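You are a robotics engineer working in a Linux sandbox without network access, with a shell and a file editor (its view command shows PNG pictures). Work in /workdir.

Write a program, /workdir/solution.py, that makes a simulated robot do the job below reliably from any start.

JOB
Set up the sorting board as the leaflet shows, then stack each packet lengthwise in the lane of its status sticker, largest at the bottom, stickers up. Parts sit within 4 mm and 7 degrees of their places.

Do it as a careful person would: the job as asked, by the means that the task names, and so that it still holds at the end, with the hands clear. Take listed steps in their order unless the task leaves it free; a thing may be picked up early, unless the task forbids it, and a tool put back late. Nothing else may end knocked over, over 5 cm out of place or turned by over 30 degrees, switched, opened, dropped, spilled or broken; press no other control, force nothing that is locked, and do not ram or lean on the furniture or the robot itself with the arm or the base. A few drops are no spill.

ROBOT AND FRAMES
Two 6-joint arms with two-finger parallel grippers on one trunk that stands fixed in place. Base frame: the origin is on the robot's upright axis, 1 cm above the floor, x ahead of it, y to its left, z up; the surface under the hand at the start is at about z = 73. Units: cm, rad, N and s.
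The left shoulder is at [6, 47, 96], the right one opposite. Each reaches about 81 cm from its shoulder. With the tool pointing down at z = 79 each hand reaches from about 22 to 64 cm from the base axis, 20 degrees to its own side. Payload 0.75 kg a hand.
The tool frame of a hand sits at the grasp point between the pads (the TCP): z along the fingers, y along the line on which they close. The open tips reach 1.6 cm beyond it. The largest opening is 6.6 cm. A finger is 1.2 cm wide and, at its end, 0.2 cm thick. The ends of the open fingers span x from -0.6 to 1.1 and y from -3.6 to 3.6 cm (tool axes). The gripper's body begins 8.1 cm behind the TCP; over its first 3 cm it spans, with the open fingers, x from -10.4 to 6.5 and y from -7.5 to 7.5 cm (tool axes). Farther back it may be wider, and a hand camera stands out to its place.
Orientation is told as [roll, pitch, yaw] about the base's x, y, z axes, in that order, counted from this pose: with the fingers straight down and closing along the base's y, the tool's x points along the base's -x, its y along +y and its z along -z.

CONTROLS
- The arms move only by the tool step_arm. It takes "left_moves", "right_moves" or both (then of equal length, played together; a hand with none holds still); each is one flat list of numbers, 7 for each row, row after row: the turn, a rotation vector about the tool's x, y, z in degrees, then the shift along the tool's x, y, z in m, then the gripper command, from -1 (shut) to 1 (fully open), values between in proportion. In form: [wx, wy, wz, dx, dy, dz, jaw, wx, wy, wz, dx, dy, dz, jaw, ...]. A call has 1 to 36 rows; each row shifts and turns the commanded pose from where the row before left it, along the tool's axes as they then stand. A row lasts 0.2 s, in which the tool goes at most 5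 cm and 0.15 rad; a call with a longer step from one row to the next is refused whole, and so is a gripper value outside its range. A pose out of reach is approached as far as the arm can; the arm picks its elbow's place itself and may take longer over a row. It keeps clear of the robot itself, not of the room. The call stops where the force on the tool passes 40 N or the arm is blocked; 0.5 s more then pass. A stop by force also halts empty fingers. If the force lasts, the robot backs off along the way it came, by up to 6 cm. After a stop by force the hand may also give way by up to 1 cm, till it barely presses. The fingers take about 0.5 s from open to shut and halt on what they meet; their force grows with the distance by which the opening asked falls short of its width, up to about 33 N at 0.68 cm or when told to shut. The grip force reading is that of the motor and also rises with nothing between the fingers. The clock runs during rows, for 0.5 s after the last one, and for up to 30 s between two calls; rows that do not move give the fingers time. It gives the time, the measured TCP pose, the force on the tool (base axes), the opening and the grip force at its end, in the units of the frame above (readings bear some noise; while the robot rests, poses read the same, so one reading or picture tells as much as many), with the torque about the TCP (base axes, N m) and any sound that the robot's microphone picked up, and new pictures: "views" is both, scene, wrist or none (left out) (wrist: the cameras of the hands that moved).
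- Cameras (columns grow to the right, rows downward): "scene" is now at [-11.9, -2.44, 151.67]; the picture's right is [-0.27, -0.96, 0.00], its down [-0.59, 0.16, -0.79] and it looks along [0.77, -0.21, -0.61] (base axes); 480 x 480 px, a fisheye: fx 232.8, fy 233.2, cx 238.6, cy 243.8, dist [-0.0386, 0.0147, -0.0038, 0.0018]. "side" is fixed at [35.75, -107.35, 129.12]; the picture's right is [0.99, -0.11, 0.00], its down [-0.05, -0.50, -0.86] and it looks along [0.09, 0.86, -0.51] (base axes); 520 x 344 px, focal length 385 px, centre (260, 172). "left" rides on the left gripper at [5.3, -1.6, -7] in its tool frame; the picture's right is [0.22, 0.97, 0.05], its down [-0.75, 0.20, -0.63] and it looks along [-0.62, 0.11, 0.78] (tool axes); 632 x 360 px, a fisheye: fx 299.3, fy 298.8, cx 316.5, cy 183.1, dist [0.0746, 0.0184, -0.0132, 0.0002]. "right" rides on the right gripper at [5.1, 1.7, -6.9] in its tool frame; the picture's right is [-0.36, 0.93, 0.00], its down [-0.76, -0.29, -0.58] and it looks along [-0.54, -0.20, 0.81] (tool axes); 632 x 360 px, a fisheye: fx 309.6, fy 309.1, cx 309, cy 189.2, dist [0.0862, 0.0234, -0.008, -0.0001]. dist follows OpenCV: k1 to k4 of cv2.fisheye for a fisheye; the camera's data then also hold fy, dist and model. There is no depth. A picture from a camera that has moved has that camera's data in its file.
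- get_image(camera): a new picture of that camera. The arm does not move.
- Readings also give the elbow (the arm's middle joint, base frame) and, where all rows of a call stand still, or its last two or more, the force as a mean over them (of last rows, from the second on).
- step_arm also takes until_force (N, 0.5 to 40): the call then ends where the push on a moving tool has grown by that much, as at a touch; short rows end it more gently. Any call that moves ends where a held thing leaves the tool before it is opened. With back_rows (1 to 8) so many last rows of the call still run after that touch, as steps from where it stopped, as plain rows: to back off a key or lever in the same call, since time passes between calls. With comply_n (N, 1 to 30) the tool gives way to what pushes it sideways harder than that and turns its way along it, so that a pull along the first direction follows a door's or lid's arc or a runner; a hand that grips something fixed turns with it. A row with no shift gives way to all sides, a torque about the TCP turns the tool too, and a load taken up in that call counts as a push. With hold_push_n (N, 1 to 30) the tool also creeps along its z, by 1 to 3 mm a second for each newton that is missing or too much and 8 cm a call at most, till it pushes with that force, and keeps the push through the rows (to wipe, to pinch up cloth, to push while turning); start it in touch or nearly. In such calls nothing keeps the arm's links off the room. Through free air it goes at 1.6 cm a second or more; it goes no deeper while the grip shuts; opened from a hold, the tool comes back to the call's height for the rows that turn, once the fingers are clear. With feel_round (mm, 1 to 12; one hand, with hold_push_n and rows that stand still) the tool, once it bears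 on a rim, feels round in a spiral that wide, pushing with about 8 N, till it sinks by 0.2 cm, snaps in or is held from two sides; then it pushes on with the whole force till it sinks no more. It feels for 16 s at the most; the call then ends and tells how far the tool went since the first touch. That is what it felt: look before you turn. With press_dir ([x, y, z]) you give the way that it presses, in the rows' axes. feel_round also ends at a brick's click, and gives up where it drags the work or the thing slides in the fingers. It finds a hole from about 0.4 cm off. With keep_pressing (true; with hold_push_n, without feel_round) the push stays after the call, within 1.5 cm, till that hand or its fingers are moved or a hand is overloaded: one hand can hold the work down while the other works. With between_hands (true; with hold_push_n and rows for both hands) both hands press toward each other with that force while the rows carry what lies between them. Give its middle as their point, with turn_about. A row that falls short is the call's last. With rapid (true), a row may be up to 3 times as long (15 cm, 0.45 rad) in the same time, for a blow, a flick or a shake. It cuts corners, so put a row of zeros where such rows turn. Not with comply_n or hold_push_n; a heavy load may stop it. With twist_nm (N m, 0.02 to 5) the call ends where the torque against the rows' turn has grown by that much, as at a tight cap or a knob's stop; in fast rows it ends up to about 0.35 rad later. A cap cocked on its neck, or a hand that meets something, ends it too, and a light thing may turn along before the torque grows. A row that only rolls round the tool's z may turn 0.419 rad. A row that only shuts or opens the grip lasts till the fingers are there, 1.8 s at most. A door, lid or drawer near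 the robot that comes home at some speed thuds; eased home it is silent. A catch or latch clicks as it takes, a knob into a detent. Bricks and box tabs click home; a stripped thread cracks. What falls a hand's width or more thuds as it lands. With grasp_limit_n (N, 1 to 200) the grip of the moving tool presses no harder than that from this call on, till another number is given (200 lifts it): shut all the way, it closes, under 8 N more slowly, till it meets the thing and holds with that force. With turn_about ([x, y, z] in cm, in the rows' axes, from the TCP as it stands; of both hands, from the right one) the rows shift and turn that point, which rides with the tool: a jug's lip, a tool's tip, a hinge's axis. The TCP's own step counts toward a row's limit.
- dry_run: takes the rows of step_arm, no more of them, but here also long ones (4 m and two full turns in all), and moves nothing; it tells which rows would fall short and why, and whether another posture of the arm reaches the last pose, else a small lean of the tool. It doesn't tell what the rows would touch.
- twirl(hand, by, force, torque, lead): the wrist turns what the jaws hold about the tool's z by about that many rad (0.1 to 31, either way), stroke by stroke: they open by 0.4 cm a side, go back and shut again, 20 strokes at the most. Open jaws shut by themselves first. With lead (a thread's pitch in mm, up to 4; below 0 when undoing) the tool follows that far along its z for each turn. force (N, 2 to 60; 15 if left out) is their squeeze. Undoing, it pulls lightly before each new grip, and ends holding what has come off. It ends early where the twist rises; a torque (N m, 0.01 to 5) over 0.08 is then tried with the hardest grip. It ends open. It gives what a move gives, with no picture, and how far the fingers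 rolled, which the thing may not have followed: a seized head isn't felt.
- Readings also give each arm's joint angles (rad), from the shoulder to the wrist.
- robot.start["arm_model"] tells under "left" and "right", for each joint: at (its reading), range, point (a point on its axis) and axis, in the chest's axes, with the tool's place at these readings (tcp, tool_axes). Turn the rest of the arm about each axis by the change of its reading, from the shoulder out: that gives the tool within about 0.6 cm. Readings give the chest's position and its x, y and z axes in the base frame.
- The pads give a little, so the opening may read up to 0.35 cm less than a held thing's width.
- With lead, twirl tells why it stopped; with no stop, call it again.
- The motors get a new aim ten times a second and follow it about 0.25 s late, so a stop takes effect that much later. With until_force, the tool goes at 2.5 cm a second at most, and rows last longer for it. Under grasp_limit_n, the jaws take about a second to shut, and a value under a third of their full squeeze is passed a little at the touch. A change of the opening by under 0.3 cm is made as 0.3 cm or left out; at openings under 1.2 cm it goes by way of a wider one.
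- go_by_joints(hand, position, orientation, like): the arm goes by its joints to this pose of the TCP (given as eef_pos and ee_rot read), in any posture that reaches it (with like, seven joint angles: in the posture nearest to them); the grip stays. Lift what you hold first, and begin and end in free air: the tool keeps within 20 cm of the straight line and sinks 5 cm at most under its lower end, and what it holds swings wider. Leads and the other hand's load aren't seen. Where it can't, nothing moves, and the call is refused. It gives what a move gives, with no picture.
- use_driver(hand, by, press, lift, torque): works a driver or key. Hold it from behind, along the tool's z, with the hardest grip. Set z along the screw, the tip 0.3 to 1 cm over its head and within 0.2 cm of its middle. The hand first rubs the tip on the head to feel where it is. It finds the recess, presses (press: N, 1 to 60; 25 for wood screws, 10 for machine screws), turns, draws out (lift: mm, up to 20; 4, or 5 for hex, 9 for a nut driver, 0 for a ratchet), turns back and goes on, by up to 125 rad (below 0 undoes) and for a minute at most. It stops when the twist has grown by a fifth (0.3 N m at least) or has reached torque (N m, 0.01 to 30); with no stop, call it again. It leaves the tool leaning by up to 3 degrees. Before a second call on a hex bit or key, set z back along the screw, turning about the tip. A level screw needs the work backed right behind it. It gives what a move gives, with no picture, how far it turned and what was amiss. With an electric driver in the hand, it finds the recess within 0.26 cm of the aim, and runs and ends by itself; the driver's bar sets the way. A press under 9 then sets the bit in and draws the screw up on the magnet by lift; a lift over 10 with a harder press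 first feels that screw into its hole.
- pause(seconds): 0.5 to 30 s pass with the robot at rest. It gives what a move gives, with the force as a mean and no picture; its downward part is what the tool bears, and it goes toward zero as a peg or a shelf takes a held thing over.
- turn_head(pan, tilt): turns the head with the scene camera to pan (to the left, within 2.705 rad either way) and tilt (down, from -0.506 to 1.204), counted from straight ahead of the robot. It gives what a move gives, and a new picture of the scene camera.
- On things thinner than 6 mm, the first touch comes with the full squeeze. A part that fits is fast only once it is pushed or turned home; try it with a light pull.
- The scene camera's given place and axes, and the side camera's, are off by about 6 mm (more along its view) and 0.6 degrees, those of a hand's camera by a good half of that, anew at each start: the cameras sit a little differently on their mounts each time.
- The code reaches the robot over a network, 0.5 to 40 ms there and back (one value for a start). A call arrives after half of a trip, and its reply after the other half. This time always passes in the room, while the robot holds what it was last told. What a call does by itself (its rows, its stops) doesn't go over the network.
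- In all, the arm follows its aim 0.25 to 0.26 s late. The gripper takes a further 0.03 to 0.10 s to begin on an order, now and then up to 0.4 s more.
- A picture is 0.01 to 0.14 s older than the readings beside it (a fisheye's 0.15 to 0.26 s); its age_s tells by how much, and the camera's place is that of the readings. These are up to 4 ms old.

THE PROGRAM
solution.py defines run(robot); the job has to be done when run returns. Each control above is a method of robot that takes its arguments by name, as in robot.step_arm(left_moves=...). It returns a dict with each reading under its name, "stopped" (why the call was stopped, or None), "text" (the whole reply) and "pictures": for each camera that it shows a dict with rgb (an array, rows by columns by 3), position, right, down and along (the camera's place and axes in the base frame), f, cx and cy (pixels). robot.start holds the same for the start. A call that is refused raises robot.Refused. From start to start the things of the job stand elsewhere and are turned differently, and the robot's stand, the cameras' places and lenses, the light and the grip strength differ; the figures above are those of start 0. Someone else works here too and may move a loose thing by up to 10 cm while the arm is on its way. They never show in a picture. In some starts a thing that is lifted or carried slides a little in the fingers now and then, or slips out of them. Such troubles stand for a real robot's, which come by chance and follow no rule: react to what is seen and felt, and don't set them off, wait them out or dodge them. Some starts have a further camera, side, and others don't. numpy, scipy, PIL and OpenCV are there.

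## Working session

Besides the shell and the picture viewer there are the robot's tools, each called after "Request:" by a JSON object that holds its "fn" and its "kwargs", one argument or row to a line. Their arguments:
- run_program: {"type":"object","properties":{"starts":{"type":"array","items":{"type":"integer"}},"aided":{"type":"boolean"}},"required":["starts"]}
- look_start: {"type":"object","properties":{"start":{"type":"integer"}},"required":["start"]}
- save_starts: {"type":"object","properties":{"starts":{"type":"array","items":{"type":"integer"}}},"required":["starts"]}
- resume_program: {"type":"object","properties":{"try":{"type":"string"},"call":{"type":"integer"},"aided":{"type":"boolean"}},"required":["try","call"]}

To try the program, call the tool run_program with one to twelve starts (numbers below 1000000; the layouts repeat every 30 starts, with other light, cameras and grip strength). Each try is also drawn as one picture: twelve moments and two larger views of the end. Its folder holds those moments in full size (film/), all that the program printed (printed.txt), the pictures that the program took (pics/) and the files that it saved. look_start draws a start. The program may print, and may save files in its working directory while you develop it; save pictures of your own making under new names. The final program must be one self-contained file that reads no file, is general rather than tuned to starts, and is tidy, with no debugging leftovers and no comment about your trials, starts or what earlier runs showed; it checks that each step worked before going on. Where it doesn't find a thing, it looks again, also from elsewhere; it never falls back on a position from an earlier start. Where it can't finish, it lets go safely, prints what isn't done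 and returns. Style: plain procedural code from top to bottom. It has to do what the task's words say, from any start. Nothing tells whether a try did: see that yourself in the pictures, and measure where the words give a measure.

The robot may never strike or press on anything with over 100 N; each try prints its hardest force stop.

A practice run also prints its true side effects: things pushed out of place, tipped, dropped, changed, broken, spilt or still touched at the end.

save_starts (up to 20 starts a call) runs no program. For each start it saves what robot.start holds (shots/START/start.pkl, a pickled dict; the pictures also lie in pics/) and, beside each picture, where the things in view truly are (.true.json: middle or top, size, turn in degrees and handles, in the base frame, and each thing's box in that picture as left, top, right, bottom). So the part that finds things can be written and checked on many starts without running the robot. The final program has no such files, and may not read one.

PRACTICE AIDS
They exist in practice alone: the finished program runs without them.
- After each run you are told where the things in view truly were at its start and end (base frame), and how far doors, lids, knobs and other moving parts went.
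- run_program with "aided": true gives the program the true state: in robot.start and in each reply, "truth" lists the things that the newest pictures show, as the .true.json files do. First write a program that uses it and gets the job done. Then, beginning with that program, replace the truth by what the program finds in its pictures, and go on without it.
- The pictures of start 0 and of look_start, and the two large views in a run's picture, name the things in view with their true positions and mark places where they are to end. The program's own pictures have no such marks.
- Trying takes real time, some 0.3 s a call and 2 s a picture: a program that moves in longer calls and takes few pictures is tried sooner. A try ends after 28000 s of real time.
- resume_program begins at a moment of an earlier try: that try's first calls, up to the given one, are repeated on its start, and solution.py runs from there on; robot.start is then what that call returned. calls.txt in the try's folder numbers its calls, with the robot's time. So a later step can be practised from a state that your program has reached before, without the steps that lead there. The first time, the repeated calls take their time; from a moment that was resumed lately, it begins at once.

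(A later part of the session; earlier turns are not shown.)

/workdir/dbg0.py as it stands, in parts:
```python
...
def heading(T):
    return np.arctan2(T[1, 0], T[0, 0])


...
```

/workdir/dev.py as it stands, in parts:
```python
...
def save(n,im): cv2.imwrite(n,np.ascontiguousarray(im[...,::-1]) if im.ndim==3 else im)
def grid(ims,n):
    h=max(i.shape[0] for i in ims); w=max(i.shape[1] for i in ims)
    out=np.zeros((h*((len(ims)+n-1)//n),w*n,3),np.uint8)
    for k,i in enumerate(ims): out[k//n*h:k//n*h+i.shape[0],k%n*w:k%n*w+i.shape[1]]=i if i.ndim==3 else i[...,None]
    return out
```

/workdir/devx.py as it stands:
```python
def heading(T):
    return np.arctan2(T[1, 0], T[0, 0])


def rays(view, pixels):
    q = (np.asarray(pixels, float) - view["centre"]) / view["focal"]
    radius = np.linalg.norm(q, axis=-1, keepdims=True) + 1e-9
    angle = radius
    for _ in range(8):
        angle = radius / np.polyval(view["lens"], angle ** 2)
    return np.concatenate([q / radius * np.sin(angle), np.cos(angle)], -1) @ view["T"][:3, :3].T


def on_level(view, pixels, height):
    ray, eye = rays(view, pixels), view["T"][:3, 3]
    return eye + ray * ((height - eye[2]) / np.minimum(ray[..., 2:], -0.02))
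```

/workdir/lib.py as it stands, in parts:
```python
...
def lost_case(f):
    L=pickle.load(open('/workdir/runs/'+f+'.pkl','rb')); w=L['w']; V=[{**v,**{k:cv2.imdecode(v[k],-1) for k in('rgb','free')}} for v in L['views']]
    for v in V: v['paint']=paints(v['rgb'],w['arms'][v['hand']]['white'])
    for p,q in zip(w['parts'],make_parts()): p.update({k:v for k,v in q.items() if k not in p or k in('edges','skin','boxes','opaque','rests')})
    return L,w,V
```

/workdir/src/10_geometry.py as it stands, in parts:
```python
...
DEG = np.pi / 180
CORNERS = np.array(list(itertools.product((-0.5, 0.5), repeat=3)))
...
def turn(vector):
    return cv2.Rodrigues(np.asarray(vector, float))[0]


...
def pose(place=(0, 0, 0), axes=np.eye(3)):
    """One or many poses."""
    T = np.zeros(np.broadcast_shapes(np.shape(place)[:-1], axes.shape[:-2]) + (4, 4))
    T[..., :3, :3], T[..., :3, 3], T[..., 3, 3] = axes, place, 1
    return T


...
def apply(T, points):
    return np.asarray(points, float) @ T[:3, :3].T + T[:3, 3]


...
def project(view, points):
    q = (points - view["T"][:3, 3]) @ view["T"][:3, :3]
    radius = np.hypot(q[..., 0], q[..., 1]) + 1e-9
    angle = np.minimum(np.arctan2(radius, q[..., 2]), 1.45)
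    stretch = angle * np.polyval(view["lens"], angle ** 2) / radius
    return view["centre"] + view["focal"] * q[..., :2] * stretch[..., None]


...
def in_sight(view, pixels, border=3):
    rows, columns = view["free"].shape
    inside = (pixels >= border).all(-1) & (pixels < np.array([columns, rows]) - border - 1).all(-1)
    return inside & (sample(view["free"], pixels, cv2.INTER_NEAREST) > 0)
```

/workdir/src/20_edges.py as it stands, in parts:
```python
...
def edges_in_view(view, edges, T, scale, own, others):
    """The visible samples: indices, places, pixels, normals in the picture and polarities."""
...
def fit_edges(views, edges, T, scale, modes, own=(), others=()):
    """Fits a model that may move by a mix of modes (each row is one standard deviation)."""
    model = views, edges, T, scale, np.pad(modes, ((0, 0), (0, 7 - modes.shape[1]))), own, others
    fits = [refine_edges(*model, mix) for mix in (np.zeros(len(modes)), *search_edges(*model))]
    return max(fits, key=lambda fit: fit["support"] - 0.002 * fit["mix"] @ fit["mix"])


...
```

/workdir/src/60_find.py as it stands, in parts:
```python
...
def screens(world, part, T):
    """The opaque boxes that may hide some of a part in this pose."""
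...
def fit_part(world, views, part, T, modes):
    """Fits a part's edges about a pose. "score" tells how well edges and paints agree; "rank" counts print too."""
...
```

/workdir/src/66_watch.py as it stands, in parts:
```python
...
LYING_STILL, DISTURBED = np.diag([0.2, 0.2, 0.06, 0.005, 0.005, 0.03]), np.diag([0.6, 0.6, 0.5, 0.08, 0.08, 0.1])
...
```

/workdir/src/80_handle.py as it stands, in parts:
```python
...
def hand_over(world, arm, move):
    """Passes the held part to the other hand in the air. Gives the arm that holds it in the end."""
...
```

```bash
cd /workdir && cat > u.sh <<'E'
# very compact trouble log
for d in runs/$1*; do echo "== $d"; grep -E "STOPPED|REFUSED|= False|lower = None|PLAN|> put_down|> hand_over|FOUND|LOST|ABORT|Error|real " $d/o.txt | grep -v -E "0.33 = False|deliver = False|take = False" | sed 's/ packet//; s/divider /d/; s/  */ /g; s/^ *[0-9.]* #//; s/\[ /[/g; s/ \]/]/g; s/; the commanded.*//; s/stopped in //; s/ seat mm.*//; s/confirm \(..\) = False/no-\1/; s/STOPPED //; s/> hand_over.*/HO/; s/ yaw -*[0-9]* last//; s/move(//; s/ calls.*//; s/ -> \([lr]\)\[[^]]*\][^]]*\]/ >\1/' | awk '{k=$2 $3 $4 $5 $6 $7; if (k!=p) print; p=k}' | cut -c1-110 | tr '\n' '|' ; echo; done
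E
sh u.sh 028 | cut -c1-2300
```

```text
== runs/028_start60
100 PLAN d2 r[l-7 tip[0. 0. 2.9] r0 c0.1] >r at [58.2 -32.6 73.9] True c0.3)|109 TEST DROP d2 [47. -27.6 84.4]|126 FOUND d2 [32.72 -2.47 76.7] up [-1. 0.04 -0.01]|126 PLAN d2 l[l7 tip[-0.4 -3.2 0.1] r0 c1.6] >r at [35.7 -1.3 108.2] False c6.3)|130 no-d2|153 FOUND d2 [48.67 -26.09 76.51] up [0.67 0.01 0.74]|153 PLAN d2 r[l-7 tip[0. 0. 2.9] r0 c0.2] >r at [58.2 -32.6 73.9] True c0.4)|156 no-d2|168 PLAN d2 r[l-7 tip[0. -1.9 2.9] r0 c0.3] >r at [58.2 -32.6 73.9] True c0.6)|171 no-d2|182 LOST d2|192 FOUND d2 [48.73 -26.08 76.43] up [0.7 -0. 0.71]|192 PLAN d2 r[l-7 tip[0. 1.9 3.4] r0 c0.5] >r at [58.2 -32.6 73.9] True c0.7)|196 no-d2|209 PLAN d2 r[l-15 tip[0. -3.8 2.9] r0 c0.5] >r at [58.2 -32.6 73.9] True c1.0)|214 no-d2|225 PLAN d2 r[l-7 tip[0. 0. 3.9] r0 c0.6] >r at [58.2 -32.6 73.9] True c1.1)|230 no-d2|241 LOST d2|252 no-d2|252 LOST d2|273 FOUND d2 [48.63 -25.83 76.62] up [0.7 -0. 0.71]|273 PLAN d2 r[l-7 tip[0. 3.8 3.4] r0 c0.7] >r at [58.2 -32.6 73.9] True c1.1)|279 no-d2|292 PLAN d2 r[l-15 tip[0. -1.9 3.9] r0 c0.9] >r at [58.2 -32.6 73.9] True c1.4)|297 no-d2|308 PLAN d3 r[l22 tip[0. 0. 2.9] r0 c0.2] >r at [56. -13.1 73.9] True c0.4)|318 TEST DROP d3 [47.8 -11.4 91.2]|335 LOST d3|361 FOUND d3 [60.19 21.9 73.64] up [0.27 0.01 0.96]|361 PLAN d3 l[l-22 tip[0. 0. 3.4] r0 c0.7] >l at [39. -6. 73.1] False c3.9)|368 pinch left d3 l[l-22 tip[0. 0. 3.4] r0 c0.7] = False |379 PLAN d3 l[l-22 tip[0. 1.9 3.9] r0 c1.0] >l at [39. -6. 73.1] False c4.3)|387 pinch left d3 l[l-22 tip[0. 1.9 3.9] r0 c1.0] = False |398 PLAN d3 l[l-22 tip[0. -1.9 3.4] r0 c0.8] >l at [39. -6. 73.1] False c4.2)|405 pinch left d3 l[l-22 tip[0. -1.9 3.4] r0 c0.8] = False |416 no-d3|416 confirm medium yellow = False|416 no-d3|416 LOST d3|ABORT trouble|END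 1050.8 #416 real 1036 cpu 142 MB 205|
== runs/028_start61
115 PLAN d4 r[l7 tip[0. 0. 2.8] r0 c0.1] >r at [54. -21.2 75.] True c0.4)|125 TEST DROP d4 [39.6 -15.5 86.4]|140 FOUND d4 [37.64 -14.22 75.3] up [0.98 0.02 -0.21]|140 PLAN d4 l[l22 tip[0.5 -6.3 0.1] r-8 c3.2] >r at [31.7 -0.9 101.2] False c7.7)|140 PLAN d3 r[l-22 tip[0. 0. 2.8] r0 c0.1] >r at [54.4 -11.6 75.] True c0.4)|150 TEST DROP d3 [43.2 -8. 89.9]|175 LOST d3|373 PLAN d4 l[l52 tip[0.7 -1.6 0.1] r0 c2.4] >r at [36.3 -6. 92.4] False c7.1)|373 PLAN d1 l[l-22 tip[0. 0. 2.8] r0 c0.2] >l at [55.3 7.6 75.] True c0.6)|382 TEST DROP d1 [43.9 9.5 91.6]|407 no-d2|407 FOUND d1 [37.12 7.53 76.52] up [-0.97 0.17 -0.18]|407 LOST d2|407 LOST d3|427 no-d2|427 LOST d2|427 LOST d3|452 no-d2|452 LOST d2|452 LOST d3|478 no-d2|478 LOST d2|478 LOST d3|498 no-d2|498 LOST d2|498 LOST d3|523 no-d2|523 LOST d2|523 LOST d3|549 no-d2|549 LOST d2|549 LOST d3|569 no-d2|569 LOST d2|569 LOST d3|595 no-d2|595 LOST d2|595 LOST d3|622 no-d2|622 LOST d2|622 LOST d3|622 PLAN d4 l[l52 tip[0.7 -1.6 0.1] r0 c2.4] >r at [28.3 -5.3 103.8] False c7.1)|622 PLAN d1 r[l7 tip[-0.4 3.2 0.1] r0 c1.3] >l at [41.2 2.7 108.] False c6.0)|630 HO|665 PLAN d4 l[l38 tip[0.6 -4.7 0.1] r0 c2.2] >r at [28.9 4.9 106.] False c6.7)|671 glide left 0.70 True = False|686 no-d2|686 LOST d2|686 LOST d3|686 PLAN d4 l[l45 tip[0.7 -6.3 0.1] r0 c2.3] >r at [29.4 -4.8 103.6] False c6.8)|691 glide left 0.70 True = False|704 no-d2|704 LOST d2|704 LOST d3|704 PLAN d4 l[l45 tip[0.7 0. 0.1] r12 c3.6] >r at [28.6 7.4 107.4] False c8.5)|714 HO|ABORT end|END 2002.0 #749 real 1854 cpu 350 MB 219|
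== runs/028_start62
94 PLAN d3 r[l-7 tip[0. 0. 2.9] r0 c0.1] >r at [50.4 -45.9 74.1] True c0.2)|103 TEST DROP d3 [41.7 -39.2 84.6]|120 LOST d3|280 PLAN d2 r[l0 tip[0. 0. 3.4] r0 c0.4] >r at [50.5 -36.1 74.1] True c0.5)|290 TEST DROP d2 [45.3 -35.4 84.5]|305 FOUND d2 [30.89 -12.21 79.91] up [0.98 0.08 0.2]|305 LOST d3|305 PLAN d2 l[l-30 tip[0.6 3.2 0.1] r0 c1.3] >r at [44.9 -4.8 97.7] False c5.8)|309 no-d2|323 LOST d2|323 LOST d3|336 no-d2|336 LOST d2|336 FOUND d3 [30.93 -16.57 77.13] up [-0.88 -0. 0.47]|360 no-d2|360 FOUND d2 [41.71 -18.97 75.66] up [-0.34 -0.01 0.94]|360 PLAN d2 r[l15 tip[0. 0. 2.9] r0 c0.5] >r at [50.5 -36.1 74.1] True c0.6)|368 pinch right d2 r[l15 tip[0. 0. 2.9] r0 c0.5] = False |381 no-d3|381 PLAN d2 r[l15 tip[0. -1.9 2.9] r0 c0.5] >r at [50.5 -36.1 74.1] True c0.7)|389 pinch right d2 r[l15 tip[0. -1.9 2.9] r0 c0.5] = False |402 no-d2|402 no-d3|402 no-d2|402 LOST d2|402 LOST d3|412 no-d2|412 FOUND d2 [18.89 -30.39 90.92] up [0.99 0. -0.12]|412 FOUND d3 [30.77 -16.35 76.77] up [-0.97 -0. 0.24]|412 PLAN d2 l[l-52 tip[0.7 4.8 0.1] r0 c2.1] >r at [36.2 -3. 106.7] False c6.5)|412 PLAN d1 r[l0 tip[0. 0. 3.9] r12 c4.1] >r at [50.6 -26.4 74.1] True c4.5)|412 PLAN d4 r[l7 tip[0. 0. 3.4] r0 c0.5] >r at [50.7 -16.6 74.1] True c0.7)|421 TEST DROP d4 [37.9 -16.3 85.9]|436 no-d3|436 FOUND d3 [36.87 -14.65 74.44] up [0.93 0. 0.37]|436 LOST d4|455 FOUND d4 [16.1 -12.92 77.82] up [0.63 -0. -0.78]|455 PLAN d2 l[l-52 tip[0.7 4.8 0.1] r0 c2.1] >r at [44.8 2.9 108.6] False c6.5)|455 PLAN d4 None|455 PLAN d1 r[l-7 tip[0. 0. 2.9] r0 c0.1] >r at [50.6 -26.4 74.1] True c0.2)|482 PLAN d2 l[l-52 tip[0.7 4.8 0.1] r0 c2.1] >r at [46.1 6. 101.6] False c6.5)|482 PLAN d4 None|486 no-d2|501 LOST d2|511 no-d2|511 LOST d2|534 no-d2|534 LOST d2|560 no-d2|560 LOST d2|570 no-d2|570 FOUND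 d2 [23.65 -5.35 73.21] up [0. 0. 1.]|570 PLAN d2 r[l0 tip[0. 0. 3.4] r0 c0.8] >r at [50.5 -36.1 74.1] True c0.9)|572 no-d2|595 no-d4|595 no-d2|595 no-d4|595 no-d2|595 LOST d2|595 LOST d4|607 no-d4|607 no-d2|607 LOST d2|607 LOST d4|ABORT trouble|END 1644.2 #607 real 1614 cpu 336 MB 219|
== runs/028_start64
101 PLAN d2 r[l-7 tip[0. 0. 3.2] r0 c0.1] >r at [52.9 -25.7 75.7] True c0.3)|110 TEST DROP d2 [43.4 -19.9 90.2]|127 no-d4|127 LOST d2|179 FOUND d2 [33.69 18.54 78.19] up [-0.75 0.01 -0.66]|179 PLAN d2 l[l0 tip[-0.4 -1.7 0.1] r0 c0.5] >r at [31.3 -1.7 98.3] False c5.3)|183 no-d2|196 FOUND d2 [41.41 -3.61 80.14] up [0.68 -0.01 -0.73]|196 PLAN d2 l[l0 tip[0. 0. 1.5] r0 c0.5] >r at [44.8 -8.1 110.1] False c5.2)|199 no-d2|222 LOST d2|246 no-d2|246 FOUND d2 [40.79 7.19 78.78] up [-1. -0. -0.02]|246 PLAN d2 l[l0 tip[-0.4 3.4 0.1] r0 c1.5] >r at [31.5 -10.2 108.3] False c6.0)|255 HO|295 > put_down left|297 glide left 0.50 True = False|323 no-d2|323 no-d1|323 no-d2|323 no-d1|323 LOST d1|323 LOST d2|345 no-d2|345 no-d1|345 LOST d1|345 LOST d2|371 no-d2|371 no-d1|371 LOST d1|371 LOST d2|397 no-d2|397 no-d1|397 LOST d1|397 FOUND d2 [28.73 12.54 74.82] up [-0.91 -0. -0.41]|419 no-d2|419 no-d1|419 LOST d1|419 LOST d2|444 no-d2|444 no-d1|444 LOST d1|444 LOST d2|469 no-d2|469 no-d1|469 LOST d1|469 FOUND d2 [28.73 12.77 74.21] up [-0.91 -0.05 -0.41]|492 no-d2|492 no-d1|492 LOST d1|517 no-d2|517 no-d1|517 FOUND d1 [66.52 27.86 75.1] up [-0.02 0. 1.]|517 PLAN d2 l[l7 tip[-0.5 -6.9 0.1] r24 c8.0] >r at [36.1 -3.7 102.4] False c12.3)|517 PLAN d1 l[l-30 tip[0. 0. 3.7] r-12 c4.5] >l at [55.9 5.3 75.7] True c5.0)|517 PLAN d4 r[l15 tip[0. 0. 3.2] r0 c0.1] >r at [53.9 -15.3 75.7] True c0.3)|527 TEST DROP d4 [43.6 -14.8 87.6]|544 LOST d4|569 no-d1|569 no-d2|569 no-d1|569 LOST d1|569 LOST d4|595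 FOUND d1 [66.54 28.23 75.13] up [-0.02 0. 1.]|595 LOST d4|607 FOUND d4 [21.69 -37.59 92.72] up [0.96 0.14 0.22]|607 PLAN d2 l[l7 tip[-0.5 -6.9 0.1] r24 c8.0] >r at [39.7 1.1 104.5] False c12.3)|607 PLAN d4 r[l7 tip[0.5 -1.7 0.1] r0 c0.6] >l at [46.4 -11.7 99.5] False c9.2)|609 no-d4|623 LOST d4|635 no-d4|635 LOST d4|660 no-d1|660 no-d2|660 no-d4|660 LOST d4|686 no-d4|686 LOST d4|698 no-d4|698 LOST d4|724 no-d2|724 no-d4|724 LOST d4|750 no-d4|750 FOUND d4 [49.04 -75.42 86.17] up [-0.06 0.24 0.97]|750 PLAN d2 l[l7 tip[-0.5 -6.9 0.1] r24 c8.0] >r at [31.8 -8. 108.4] False c12.3)|750 PLAN d4 r[l-22 tip[0. 0. 3.2] r0 c0.2] >r at [53.9 -15.3 75.7] True c0.4)|753 no-d4|764 LOST d4|764 PLAN d2 l[l7 tip[-0.5 -6.9 0.1] r24 c8.0] >r at [48.1 2.2 110.8] False c12.3)|764 PLAN d1 l[l-22 tip[0. 0. 3.7] r24 c5.0
== runs/028_start65
103 PLAN d1 r[l-15 tip[0. 0. 3.2] r0 c0.1] >r at [53.1 -15.6 75.5] True c0.4)|115 TEST DROP d1 [32.5 -8.2 89.8]|143 FOUND d1 [34.66 -7.35 74.65] up [-0. 0. 1.]|143 PLAN d1 r[l7 tip[0. 0. 3.2] r0 c0.2] >r at [53.1 -15.6 75.5] True c0.5)|171 PLAN d2 l[l15 tip[0. 0. 3.2] r0 c0.2] >l at [52.7 15.3 75.5] True c0.3)|181 TEST DROP d2 [41. 16.1 87.3]|196 FOUND d2 [42.46 -9.44 75.15] up [-0.01 -0. 1.]|196 PLAN d2 l[l30 tip[0. -2. 3.7] r0 c0.8] >l at [52.7 15.3 75.5] True c1.1)|199 no-d2|221 FOUND d2 [40.95 -9.59 74.63] up [-0.3 -0.04 0.95]|221 PLAN d2 l[l15 tip[0. -2. 4.2] r0 c2.7] >l at [52.7 15.3 75.5] True c3.3)|221 PLAN d3 l[l-45 tip[0. 6.1 3.7] r0 c1.1] >l at [53. -5.3 75.5] True c2.9)|230 TEST DROP d3 [36.7 0.3 94.2]|255 no-d2|255 LOST d2|255 FOUND d3 [35.9 -3.08 76.15] up [-0.96 0. -0.27]|276 no-d2|276 LOST d2|301 no-d2|301 LOST d2|324 no-d2|324 LOST d2|344 no-d2|344 LOST d2|369 no-d2|369 LOST d2|392 no-d2|392 LOST d2|416 no-d2|416 LOST d2|441 no-d2|441 LOST d2|465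 no-d2|465 LOST d2|465 PLAN d3 l[l0 tip[-0.4 -3.4 0.1] r0 c0.9] >r at [29.6 -2.5 102.7] False c5.7)|474 HO|507 PLAN d4 l[l22 tip[0. 0. 3.2] r0 c0.1] >l at [52.9 5. 75.5] True c0.5)|ABORT end|END 1405.1 #535 real 1374 cpu 219 MB 207|
```

```bash
cd /workdir; cat src/20_edges.py; grep -n -i -B1 -A22 "def divider\|def make_divider" src/27_parts.py | cut -d- -f2- | head -50; sed -n 7,20p lib.py; sed -n 43,51p lib.py
```

```text
# ---------------------------------------------------------------- fitting edge models to pictures
# An edge model has one row for each sample: place (3), direction of the edge (3) and the
# direction toward its brighter side (3; zeros where that is not known).

def line(a, b, brighter=(0, 0, 0), step=0.35):
    a, b = np.array(a, float), np.array(b, float)
    count = max(1, round(np.linalg.norm(b - a) / step))
    share = (np.arange(count)[:, None] + 0.5) / count
    return np.c_[a + share * (b - a), np.tile(np.r_[unit(b - a), brighter], (count, 1))]


def slopes(view, blur):
    """Colour gradients of a picture relative to its local brightness: [d/du rgb], [d/dv rgb]."""
    soft = cv2.GaussianBlur(view["rgb"].astype(np.float32), (0, 0), blur)
    level = cv2.GaussianBlur(cv2.transform(soft, np.full((1, 3), 1 / 3)), (0, 0), 1.7 * blur + 1)[..., None] + 25
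    gain = np.float32(np.hypot(blur, 1.0) / 8) / level
    return cv2.Sobel(soft, -1, 1, 0) * gain, cv2.Sobel(soft, -1, 0, 1) * gain


def strength(gradient, polarity):
    """How much colour gradients across an edge look like that edge."""
    return np.where(polarity == 0, np.sqrt((gradient ** 2).mean(-1)), gradient.mean(-1) * polarity)


def edges_in_view(view, edges, T, scale, own, others):
    """The visible samples: indices, places, pixels, normals in the picture and polarities."""
    points, eye = apply(T, edges[:, :3] * scale), view["T"][:3, 3]
    index = np.flatnonzero(in_sight(view, project(view, points)))
    index = index[~hidden(eye, points[index], placed(own, T, scale))]
    index = index[~hidden(eye, points[index], others, 0.15)]
    points = points[index]
    pixels = project(view, points)
    along = unit(project(view, points + 0.02 * edges[index, 3:6] @ T[:3, :3].T) - pixels)
    normal = along[:, ::-1] * [1, -1]
    toward = project(view, points + 0.02 * edges[index, 6:9] @ T[:3, :3].T) - pixels
    return index, points, pixels, normal, np.sign(np.round((toward * normal).sum(1), 6))


def flow(view, points, origin, modes):
    """Pixel motion of points for each mode (shift, turn about the origin, growth)."""
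    arm = (points - origin)[:, None]
    motion = modes[:, :3] + np.cross(modes[:, 3:6], arm) + modes[:, 6:] * arm
    return (project(view, points[:, None] + 0.001 * motion) - project(view, points)[:, None]) / 0.001


def edge_candidates(view, pixels, normal, polarity, reach):
    """Offsets along the normals, and strengths, of the edges near each sample."""
    steps = np.arange(-reach - 2.0, reach + 2.1)
    path = pixels[:, None] + steps[:, None] * normal[:, None]
    side = (normal[:, ::-1] * [1, -1])[:, None]
    profile = sum(sample(view["rgb"], path + s * side) for s in (-1.3, 0, 1.3)) / 3
    free = in_sight(view, path, 1)
    slope = strength((profile[:, 2:] - profile[:, :-2]) / 2, polarity[:, None])
    before, peak, after = slope[:, :-2], slope[:, 1:-1], slope[:, 2:]
    level = (profile[:, 4:] + profile[:, :-4]).mean(2) / 2 + 25
    power = np.where((peak > before) & (peak >= after) & (peak > 0) & free[:, 4:] & free[:, :-4], peak / level, 0)
    offset = steps[2:-2] + np.clip(0.5 * (after - before) / np.maximum(2 * peak - before - after, 1e-6), -1, 1)
    return offset, power


def distinct_best(score, places, apart, count):
    """Indices of the best places that lie that far apart."""
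    best, left = [], np.argsort(-score)[:2000]
    while len(best) < count and len(left):
        best.append(left[0])
        left = left[np.linalg.norm(places[left] - places[left[0]], axis=1) > apart]
    return best


def search_edges(views, edges, T, scale, modes, own, others):
    """The mixes of modes that lay the model best on the pictures' edges, by a narrowing search."""
    random = np.random.default_rng(0)
    seen = []
    for view in views:
        _, points, pixels, normal, polarity = edges_in_view(view, edges, T, scale, own, others)
        some = random.permutation(len(points))[:220]
        if len(some) >= 8:
            seen.append((view, pixels[some], normal[some].astype(np.float32), polarity[some].astype(np.float32),
                         flow(view, points[some], T[:3, 3], modes)))
    if not seen:
        return []
    motion = np.concatenate([s[4] for s in seen])
    metric = np.einsum("nmk,nlk->ml", motion, motion) / len(motion) + 1e-6 * np.eye(len(modes))
    spread = np.sqrt(np.trace(metric))
    mixes = 1.2 * random.normal(size=(2500 if spread > 12 else 900, len(modes)))
    for blur in [b for b in (6, 4, 2.5, 1.5) if b < max(spread / 2, 2)] + [0.8]:
        score = np.zeros(len(mixes))
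        for view, pixels, normal, polarity, motion in seen:
            where = pixels + np.tensordot(mixes, motion, (1, 1))
            du, dv = (sample(s, where) for s in slopes(view, blur))
            power = strength(du * normal[:, :1] + dv * normal[:, 1:], polarity)
            score += np.where(in_sight(view, where), power / (np.abs(power) + 0.08), 0.15).sum(1)
        score = score / sum(len(s[1]) for s in seen) - 0.002 * (mixes ** 2).sum(1)
        best = mixes[distinct_best(score, mixes @ np.linalg.cholesky(metric), max(0.8 * blur, 2), 20)]
        stride = np.linalg.cholesky(np.linalg.inv(metric / (0.6 * blur) ** 2 + 6 * np.eye(len(modes))))
        parents = (len(best) * random.random(600) ** 2).astype(int)
        mixes = np.r_[best, best[parents] + random.normal(size=(len(parents), len(modes))) @ stride.T]
    return best[:3]


def refine_edges(views, edges, T, scale, modes, own, others, mix):
    """Draws the model from a mix of modes onto the nearest edges. "support" is the share that it meets."""
    fit = {"T": T, "scale": scale, "support": 0.0, "count": 0, "information": np.zeros((7, 7)), "mix": mix}
    for reach, widths in ((6, (2.5, 2, 1.5)), (4, (1.5, 1.2, 1.0)), (3, (0.9, 0.8))):
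        now, size = twisted(T, mix @ modes), scale * (1 + mix @ modes[:, 6])
        parts = []
        for view in views:
            _, points, pixels, normal, polarity = edges_in_view(view, edges, now, size, own, others)
            if len(points):
                motion = np.einsum("nmk,nk->nm", flow(view, points, now[:3, 3], np.eye(7)), normal)
                parts.append((motion,) + edge_candidates(view, pixels, normal, polarity, reach))
        if sum(len(p[0]) for p in parts) < 8:
            return fit
        motion, offset, power = (np.concatenate(p) for p in zip(*parts))
        rate, trust, base = motion @ modes.T, power ** 2 / (power ** 2 + 0.04 ** 2), mix
        rows = np.arange(len(rate))
        for width in widths:
            miss = offset - (rate @ (mix - base))[:, None]
            weight = trust * np.exp(-0.5 * (miss / width) ** 2)
            pick = (weight * (power + 0.05) ** 0.5).argmax(1)
            miss, weight = miss[rows, pick], weight[rows, pick]
            mix = mix + np.linalg.solve((rate.T * weight) @ rate + np.eye(len(mix)), (rate.T * weight) @ miss - mix)
    return {"T": twisted(T, mix @ modes), "scale": scale * (1 + mix @ modes[:, 6]), "support": weight.mean(),
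            "count": len(weight), "information": (motion.T * weight) @ motion, "mix": mix}


def fit_edges(views, edges, T, scale, modes, own=(), others=()):
    """Fits a model that may move by a mix of modes (each row is one standard deviation)."""
    model = views, edges, T, scale, np.pad(modes, ((0, 0), (0, 7 - modes.shape[1]))), own, others
    fits = [refine_edges(*model, mix) for mix in (np.zeros(len(modes)), *search_edges(*model))]
    return max(fits, key=lambda fit: fit["support"] - 0.002 * fit["mix"] @ fit["mix"])


def modes_about(pivot, origin, twists):
    """Twists about a pivot, told as twists about another origin."""
    return np.c_[twists[:, :3] + np.cross(twists[:, 3:6], origin - pivot), twists[:, 3:]]



81:def make_divider(number):
    x, y, z = np.array(DIVIDER_SIZE) * [0.5, 0.5, 1]
    half, lying = FOOT_LENGTH / 2, np.pi / 2 + np.arctan((x - SHEET / 2) / z)
    edges = (outline(x, -half, half, 0) + outline(x, -half, half, FOOT_TOP) + outline(0.13, 0.5 - y, y - 0.5, z, 1)
             + [line((0, end, 0.3), (0, end, z - 0.5), step=0.3) for end in (y, -y)]
             + [line((face, -half, FOOT_TOP), (face, half, FOOT_TOP), step=0.8) for face in (SHEET / 2, -SHEET / 2)])
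    foot = block(-x, x, -half, half, 0, FOOT_TOP)
    part = make_part(f"divider {number}", "divider", None, DIVIDER_SIZE, DIVIDER_SIZE, edges, np.zeros((0, 8)))
    part.update(boxes=[block(-SHEET / 2, SHEET / 2, -y, y, 0, z), foot],
                opaque=[block(-SHEET / 2, SHEET / 2, -half, half, 0, 1.6 * FOOT_TOP), foot],
                rests=[np.eye(3), turn(lying * Y), turn(-lying * Y)])
    return part


def make_parts():
    return ([make_packet(grade, colour) for grade in PACKETS for colour in PACKETS[grade]]
            + [make_sign(colour) for colour in COLOURS] + [make_divider(i + 1) for i in range(len(SLOTS))])


def draw(view,items,s=2,flip=True,gamma=0.7,label=None):
    im=(255*(view['rgb']/255)**gamma).astype(np.uint8); im[view['free']==0]//=np.array([1,2,2],np.uint8)
    im=cv2.resize(im,None,fx=s,fy=s,interpolation=cv2.INTER_CUBIC)
    for px,col in items:
        for u in (px+.5)*s-.5:
            u=np.round(u).astype(int)
            if 0<=u[0]<im.shape[1] and 0<=u[1]<im.shape[0]: im[u[1]:u[1]+1+(s>1),u[0]:u[0]+1+(s>1)]=col
    im=np.ascontiguousarray(im[::-1,::-1]) if flip else im
    if label: cv2.putText(im,label,(5,18),0,0.55,(255,255,0),2)
    return im
def plane(view,T,x0,x1,y0,y1,res,scale=1):
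    a,b=np.meshgrid(np.arange(x1,x0,-res),np.arange(y1,y0,-res),indexing='ij')
    px=project(view,apply(T,np.stack([a,b,a*0],-1)*scale))
    return sample(view['rgb'],px,cv2.INTER_CUBIC),in_sight(view,px)
def overlay(w,v,p,Ts,label,size=(420,300),zoom=None):
    px=[edges_in_view(v,p['edges'],T,w['scale'],p['opaque'],screens(w,p,T))[2] for T in Ts]
    a=project(v,apply(Ts[-1],p['edges'][:,:3]*w['scale'])); a=np.clip(a,0,[631,359]); c=(a.min(0)+a.max(0))/2; z=zoom or min(4,*(np.array(size)/(np.ptp(a,axis=0)+30)))
    M=np.array([[-z,0,size[0]/2+z*c[0]],[0,-z,size[1]/2+z*c[1]]]); im=(255*(v['rgb']/255)**.7).astype(np.uint8); im[v['free']==0]//=np.array([1,2,2],np.uint8)
    im=cv2.warpAffine(im,M,size,flags=cv2.INTER_CUBIC)
    for q,col in zip(px[::-1],[(255,0,255),(0,255,255)]):
        for u in np.round(q@M[:,:2].T+M[:,2]).astype(int):
            if 0<=u[0]<size[0] and 0<=u[1]<size[1]: im[u[1]:u[1]+2,u[0]:u[0]+2]=col
    cv2.putText(im,label,(4,16),0,0.5,(255,255,0),2); return im
```

```bash
cd /workdir && for d in runs/028*; do echo $d $(ls $d | grep lost_ | sed 's/lost_//; s/.pkl//' | sort -n | tr '\n' ' '); done; cat >> lib.py <<'E'
def crop(v,P,size=(400,260),half=11,label='',marks=()):
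    c=project(v,np.array(P,float)); z=size[0]/2/(half*v['focal'][0]/np.linalg.norm(v['T'][:3,3]-P))
    M=np.array([[-z,0,size[0]/2+z*c[0]],[0,-z,size[1]/2+z*c[1]]]); im=(255*(v['rgb']/255)**.7).astype(np.uint8)
    im=cv2.warpAffine(im,M,size,flags=cv2.INTER_CUBIC)
    for q,col in zip(marks,[(255,0,255),(0,255,255),(255,255,0)]):
        for u in np.round(q@M[:,:2].T+M[:,2]).astype(int):
            if 0<=u[0]<size[0] and 0<=u[1]<size[1]: im[u[1]:u[1]+2,u[0]:u[0]+2]=col
    cv2.putText(im,label,(4,16),0,0.5,(255,255,0),2); return im
def seeing(V,P,n):
    P=np.array(P,float); Q=P+CORNERS*[10,10,2]
    return sorted(V,key=lambda v:-in_sight(v,project(v,Q)).mean()**2/np.linalg.norm(v['T'][:3,3]-P))[:n]
E
cat > m105.py <<'E'
from lib import *
ims=[]
for f,P in (('028_start60/lost_126',(51.1,-25.7,75.3)),('028_start60/lost_335',(57.8,-6.2,74.5)),('028_start62/lost_120',(38.8,-37.6,75.8)),('028_start61/lost_175',(39.1,-3.3,77.7))):
    L,w,V=lost_case(f); ims+=[crop(v,P,label=f[9:]) for v in seeing(V,P,3)]
save('v/a.png',grid(ims,3))
E
python3 m105.py
```

```text
runs/028_start60 126 153 182 192 241 252 273 335 361 416
runs/028_start61 140 175 201 228 249 275 301 323 348 373 407 427 452 478 498 523 549 569 595 622 686 704
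runs/028_start62 120 139 165 175 198 223 235 254 280 305 323 336 360 402 412 436 455 501 511 534 560 570 595 607
runs/028_start64 127 153 179 196 222 246 323 345 371 397 419 444 469 492 517 544 569 595 607 623 635 660 686 698 724 750 764 803
runs/028_start65 143 196 221 255 276 301 324 344 369 392 416 441 465
```

View /workdir/v/a.png

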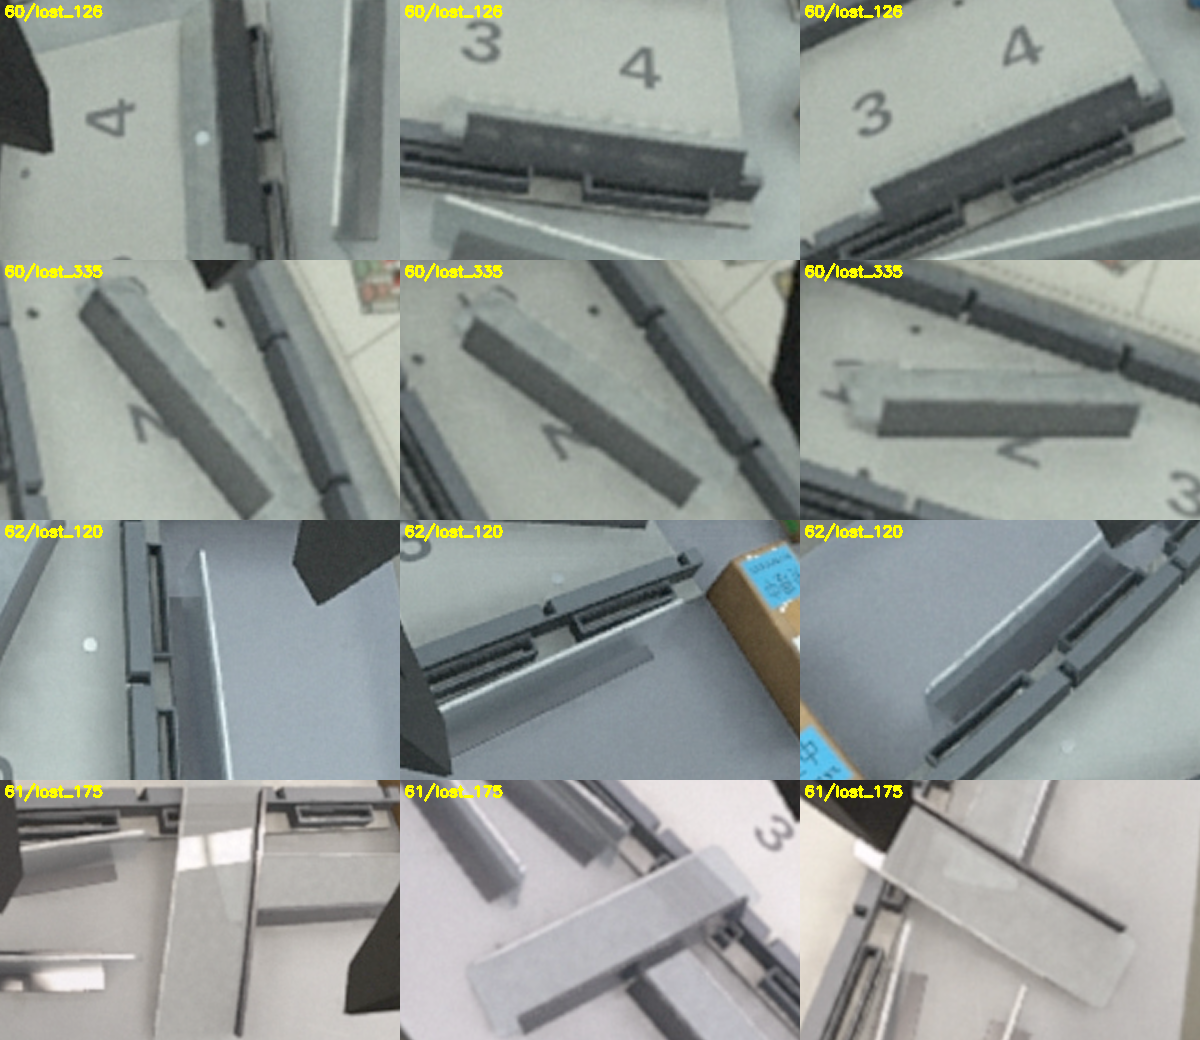

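```bash
cd /workdir && grep -n -A12 "^def blank_out\|^def hidden" src/[0-9]*.py | cut -d- -f3-; grep -n -A7 "^def outline" src/[0-9]*.py | cut -d- -f3-; grep -n "^BOARD_\|^DIVIDER_SIZE\|^SHEET\|SHEET,\|^LEAFLET_" src/[0-9]*.py | cut -c1-150; cat > m106.py <<'E'
from lib import *
import pickle
C=[('60/lost_126',(51.1,-25.7,75.3),-173),('60/lost_335',(57.8,-6.2,74.5),32),('62/lost_120',(38.8,-37.6,75.8),0),('62/lost_305',(51.9,-40.2,74.6),157),
('62/lost_436',(39.6,-14.5,75.2),2),('61/lost_175',(39.1,-3.3,77.7),69),('61/lost_427',(44.9,7.2,76.0),-1),('65/lost_196',(38.9,13.2,77.3),34),('64/lost_345',(43.8,9.0,77.7),-53),('64/lost_345',(39.8,-0.7,77.2),94),('64/lost_544',(37.8,-12.5,77.1),-39),('61/lost_140',(39.8,-14.5,74.9),0)]
off={'60':(.7,0,.1),'62':(-.5,0,.1),'61':(-.3,-.1,.2),'65':(1.2,0,0),'64':(.3,0,.2)}
ims=[];out=[]
for f,P,yaw in C:
    L,w,V=lost_case('028_start'+f); P=np.add(P,off[f[:2]]); p=w['parts'][-1]; W=seeing(V,P,5); best=[]
    for q in w['parts']:
        if q['kind']=='divider': q['T']=None
    for y in {yaw,0}:
      for roll in range(-135,136,30):
        R=turn((y+heading(w['board'])/DEG*(y==0))*DEG*Z)@turn(roll*DEG*Y); T=pose(P-R@(2.5*Z),R)
        best.append(fit_edges(W[:3],p['edges'][::2],T,w['scale'],np.diag([.5,.6,.3,.1,.1,.06]),p['opaque'],screens(w,p,T)))
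    T=max(best,key=lambda r:r['support']*min(r['count'],250))['T']; r=fit_part(w,V,p,T,LYING_STILL); T=r['T']; out.append((f,T))
    print(f,'%.2f'%r['support'],r['count'],(apply(T,2.5*Z)-P).round(1),T[2,:3].round(2),flush=True)
    ims+=[crop(v,P,(300,200),label=f,marks=[edges_in_view(v,p['edges'][::3],T,w['scale'],p['opaque'],screens(w,p,T))[2]]) for v in W[:2]]
pickle.dump(out,open('fallen.pkl','wb')); save('v/a.png',grid(ims,4))
E
time python3 m106.py
```

```text
    """Which points have one of the boxes between themselves and the eye."""
    out = np.zeros(len(points), bool)
    for T, size in boxes:
        start = (eye - T[:3, 3]) @ T[:3, :3]
        ray = (points - eye) @ T[:3, :3]
        ray[np.abs(ray) < 1e-9] = 1e-9
        half = np.sign(ray) * (size / 2 + margin)
        enter, leave = ((-half - start) / ray).max(1), ((half - start) / ray).min(1)
        out |= (enter < leave) & (enter < 1) & (leave > 0)
    return out



src/30_arm.py:100:def blank_out(view, pieces, spare):
    """Marks the picture of convex pieces as not to be used."""
    share = np.linspace(0, 1, 5)[:, None, None]
    for piece in pieces:
        points = np.concatenate([piece + share * (piece[np.arange(8) ^ bit] - piece) for bit in (1, 2, 4)])
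        cv2.fillConvexPoly(view["free"], cv2.convexHull(project(view, points.reshape(-1, 3)).astype(np.int32)), 0)
    view["free"] = cv2.erode(view["free"], np.ones((2 * spare + 1,) * 2))


src/27_parts.py:20:def outline(x, y0, y1, z, inside=0):
    """Edges of a level rectangle whose inside is brighter (1), darker (-1) or either (0)."""
    points = np.array([(-x, y0, z), (x, y0, z), (x, y1, z), (-x, y1, z)])
    return [line(a, b, inside * np.cross(Z, b - a), 0.3) for a, b in zip(points, np.roll(points, -1, 0))]


def box_edges(size):
    x, y, z = np.array(size) * [0.5, 0.5, 1]
src/25_models.py:9:BOARD_BOXES = ([block(-10.5, -9.2, y - 3.58, y + 3.58, 0, POCKET_TOP) for y in LANES]
src/25_models.py:62:BOARD_EDGES = board_edges()
src/27_parts.py:11:FOOT_LENGTH, FOOT_TOP, SHEET, RACK_PLATE = 15.2, 0.27, 0.3, 0.5
src/62_leaflet.py:5:LEAFLET_SIZE, LEAFLET_LEAN = (28.3, 39.8), 30 * DEG
src/62_leaflet.py:7:LEAFLET_BOXES = [block(0, LEAFLET_SIZE[0], -LEAFLET_SIZE[1] / 2, LEAFLET_SIZE[1] / 2, -12, 0.2)]
60/lost_126 0.58 1272 [-2.  -0.2 -0.7] [-0.56  0.   -0.83]
60/lost_335 0.54 1603 [-1.  -0.1 -0. ] [-0.98 -0.   -0.2 ]
62/lost_120 0.56 1676 [ 0.4  1.1 -0.1] [ 0.   -0.01  1.  ]
62/lost_305 0.56 1587 [-0.1 -0.1  0.1] [ 0.98 -0.   -0.21]
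62/lost_436 0.51 1492 [ 0.1 -0.1  0.1] [-0.94 -0.    0.35]
61/lost_175 0.40 1854 [ 0.8 -1.3 -1.6] [-0.94 -0.2  -0.27]
61/lost_427 0.35 1287 [ 0.6  0.1 -0.7] [ 0.98  0.01 -0.18]
65/lost_196 0.31 956 [ 1.9  0.8 -0.3] [-0.68 -0.02 -0.73]
64/lost_345 0.33 1277 [ 1.6 -0.2  0.5] [0.33 0.01 0.94]
64/lost_345 0.19 1462 [ 0.4 -1.2  0.4] [0.9  0.43 0.04]
64/lost_544 0.15 1630 [1.8 0.  0.4] [ 0.95  0.11 -0.27]
61/lost_140 0.57 1570 [ 0.6  0.2 -0.3] [-0.98 -0.01 -0.21]
real	0m48.556s
user	1m30.735s
sys	0m2.016s
```

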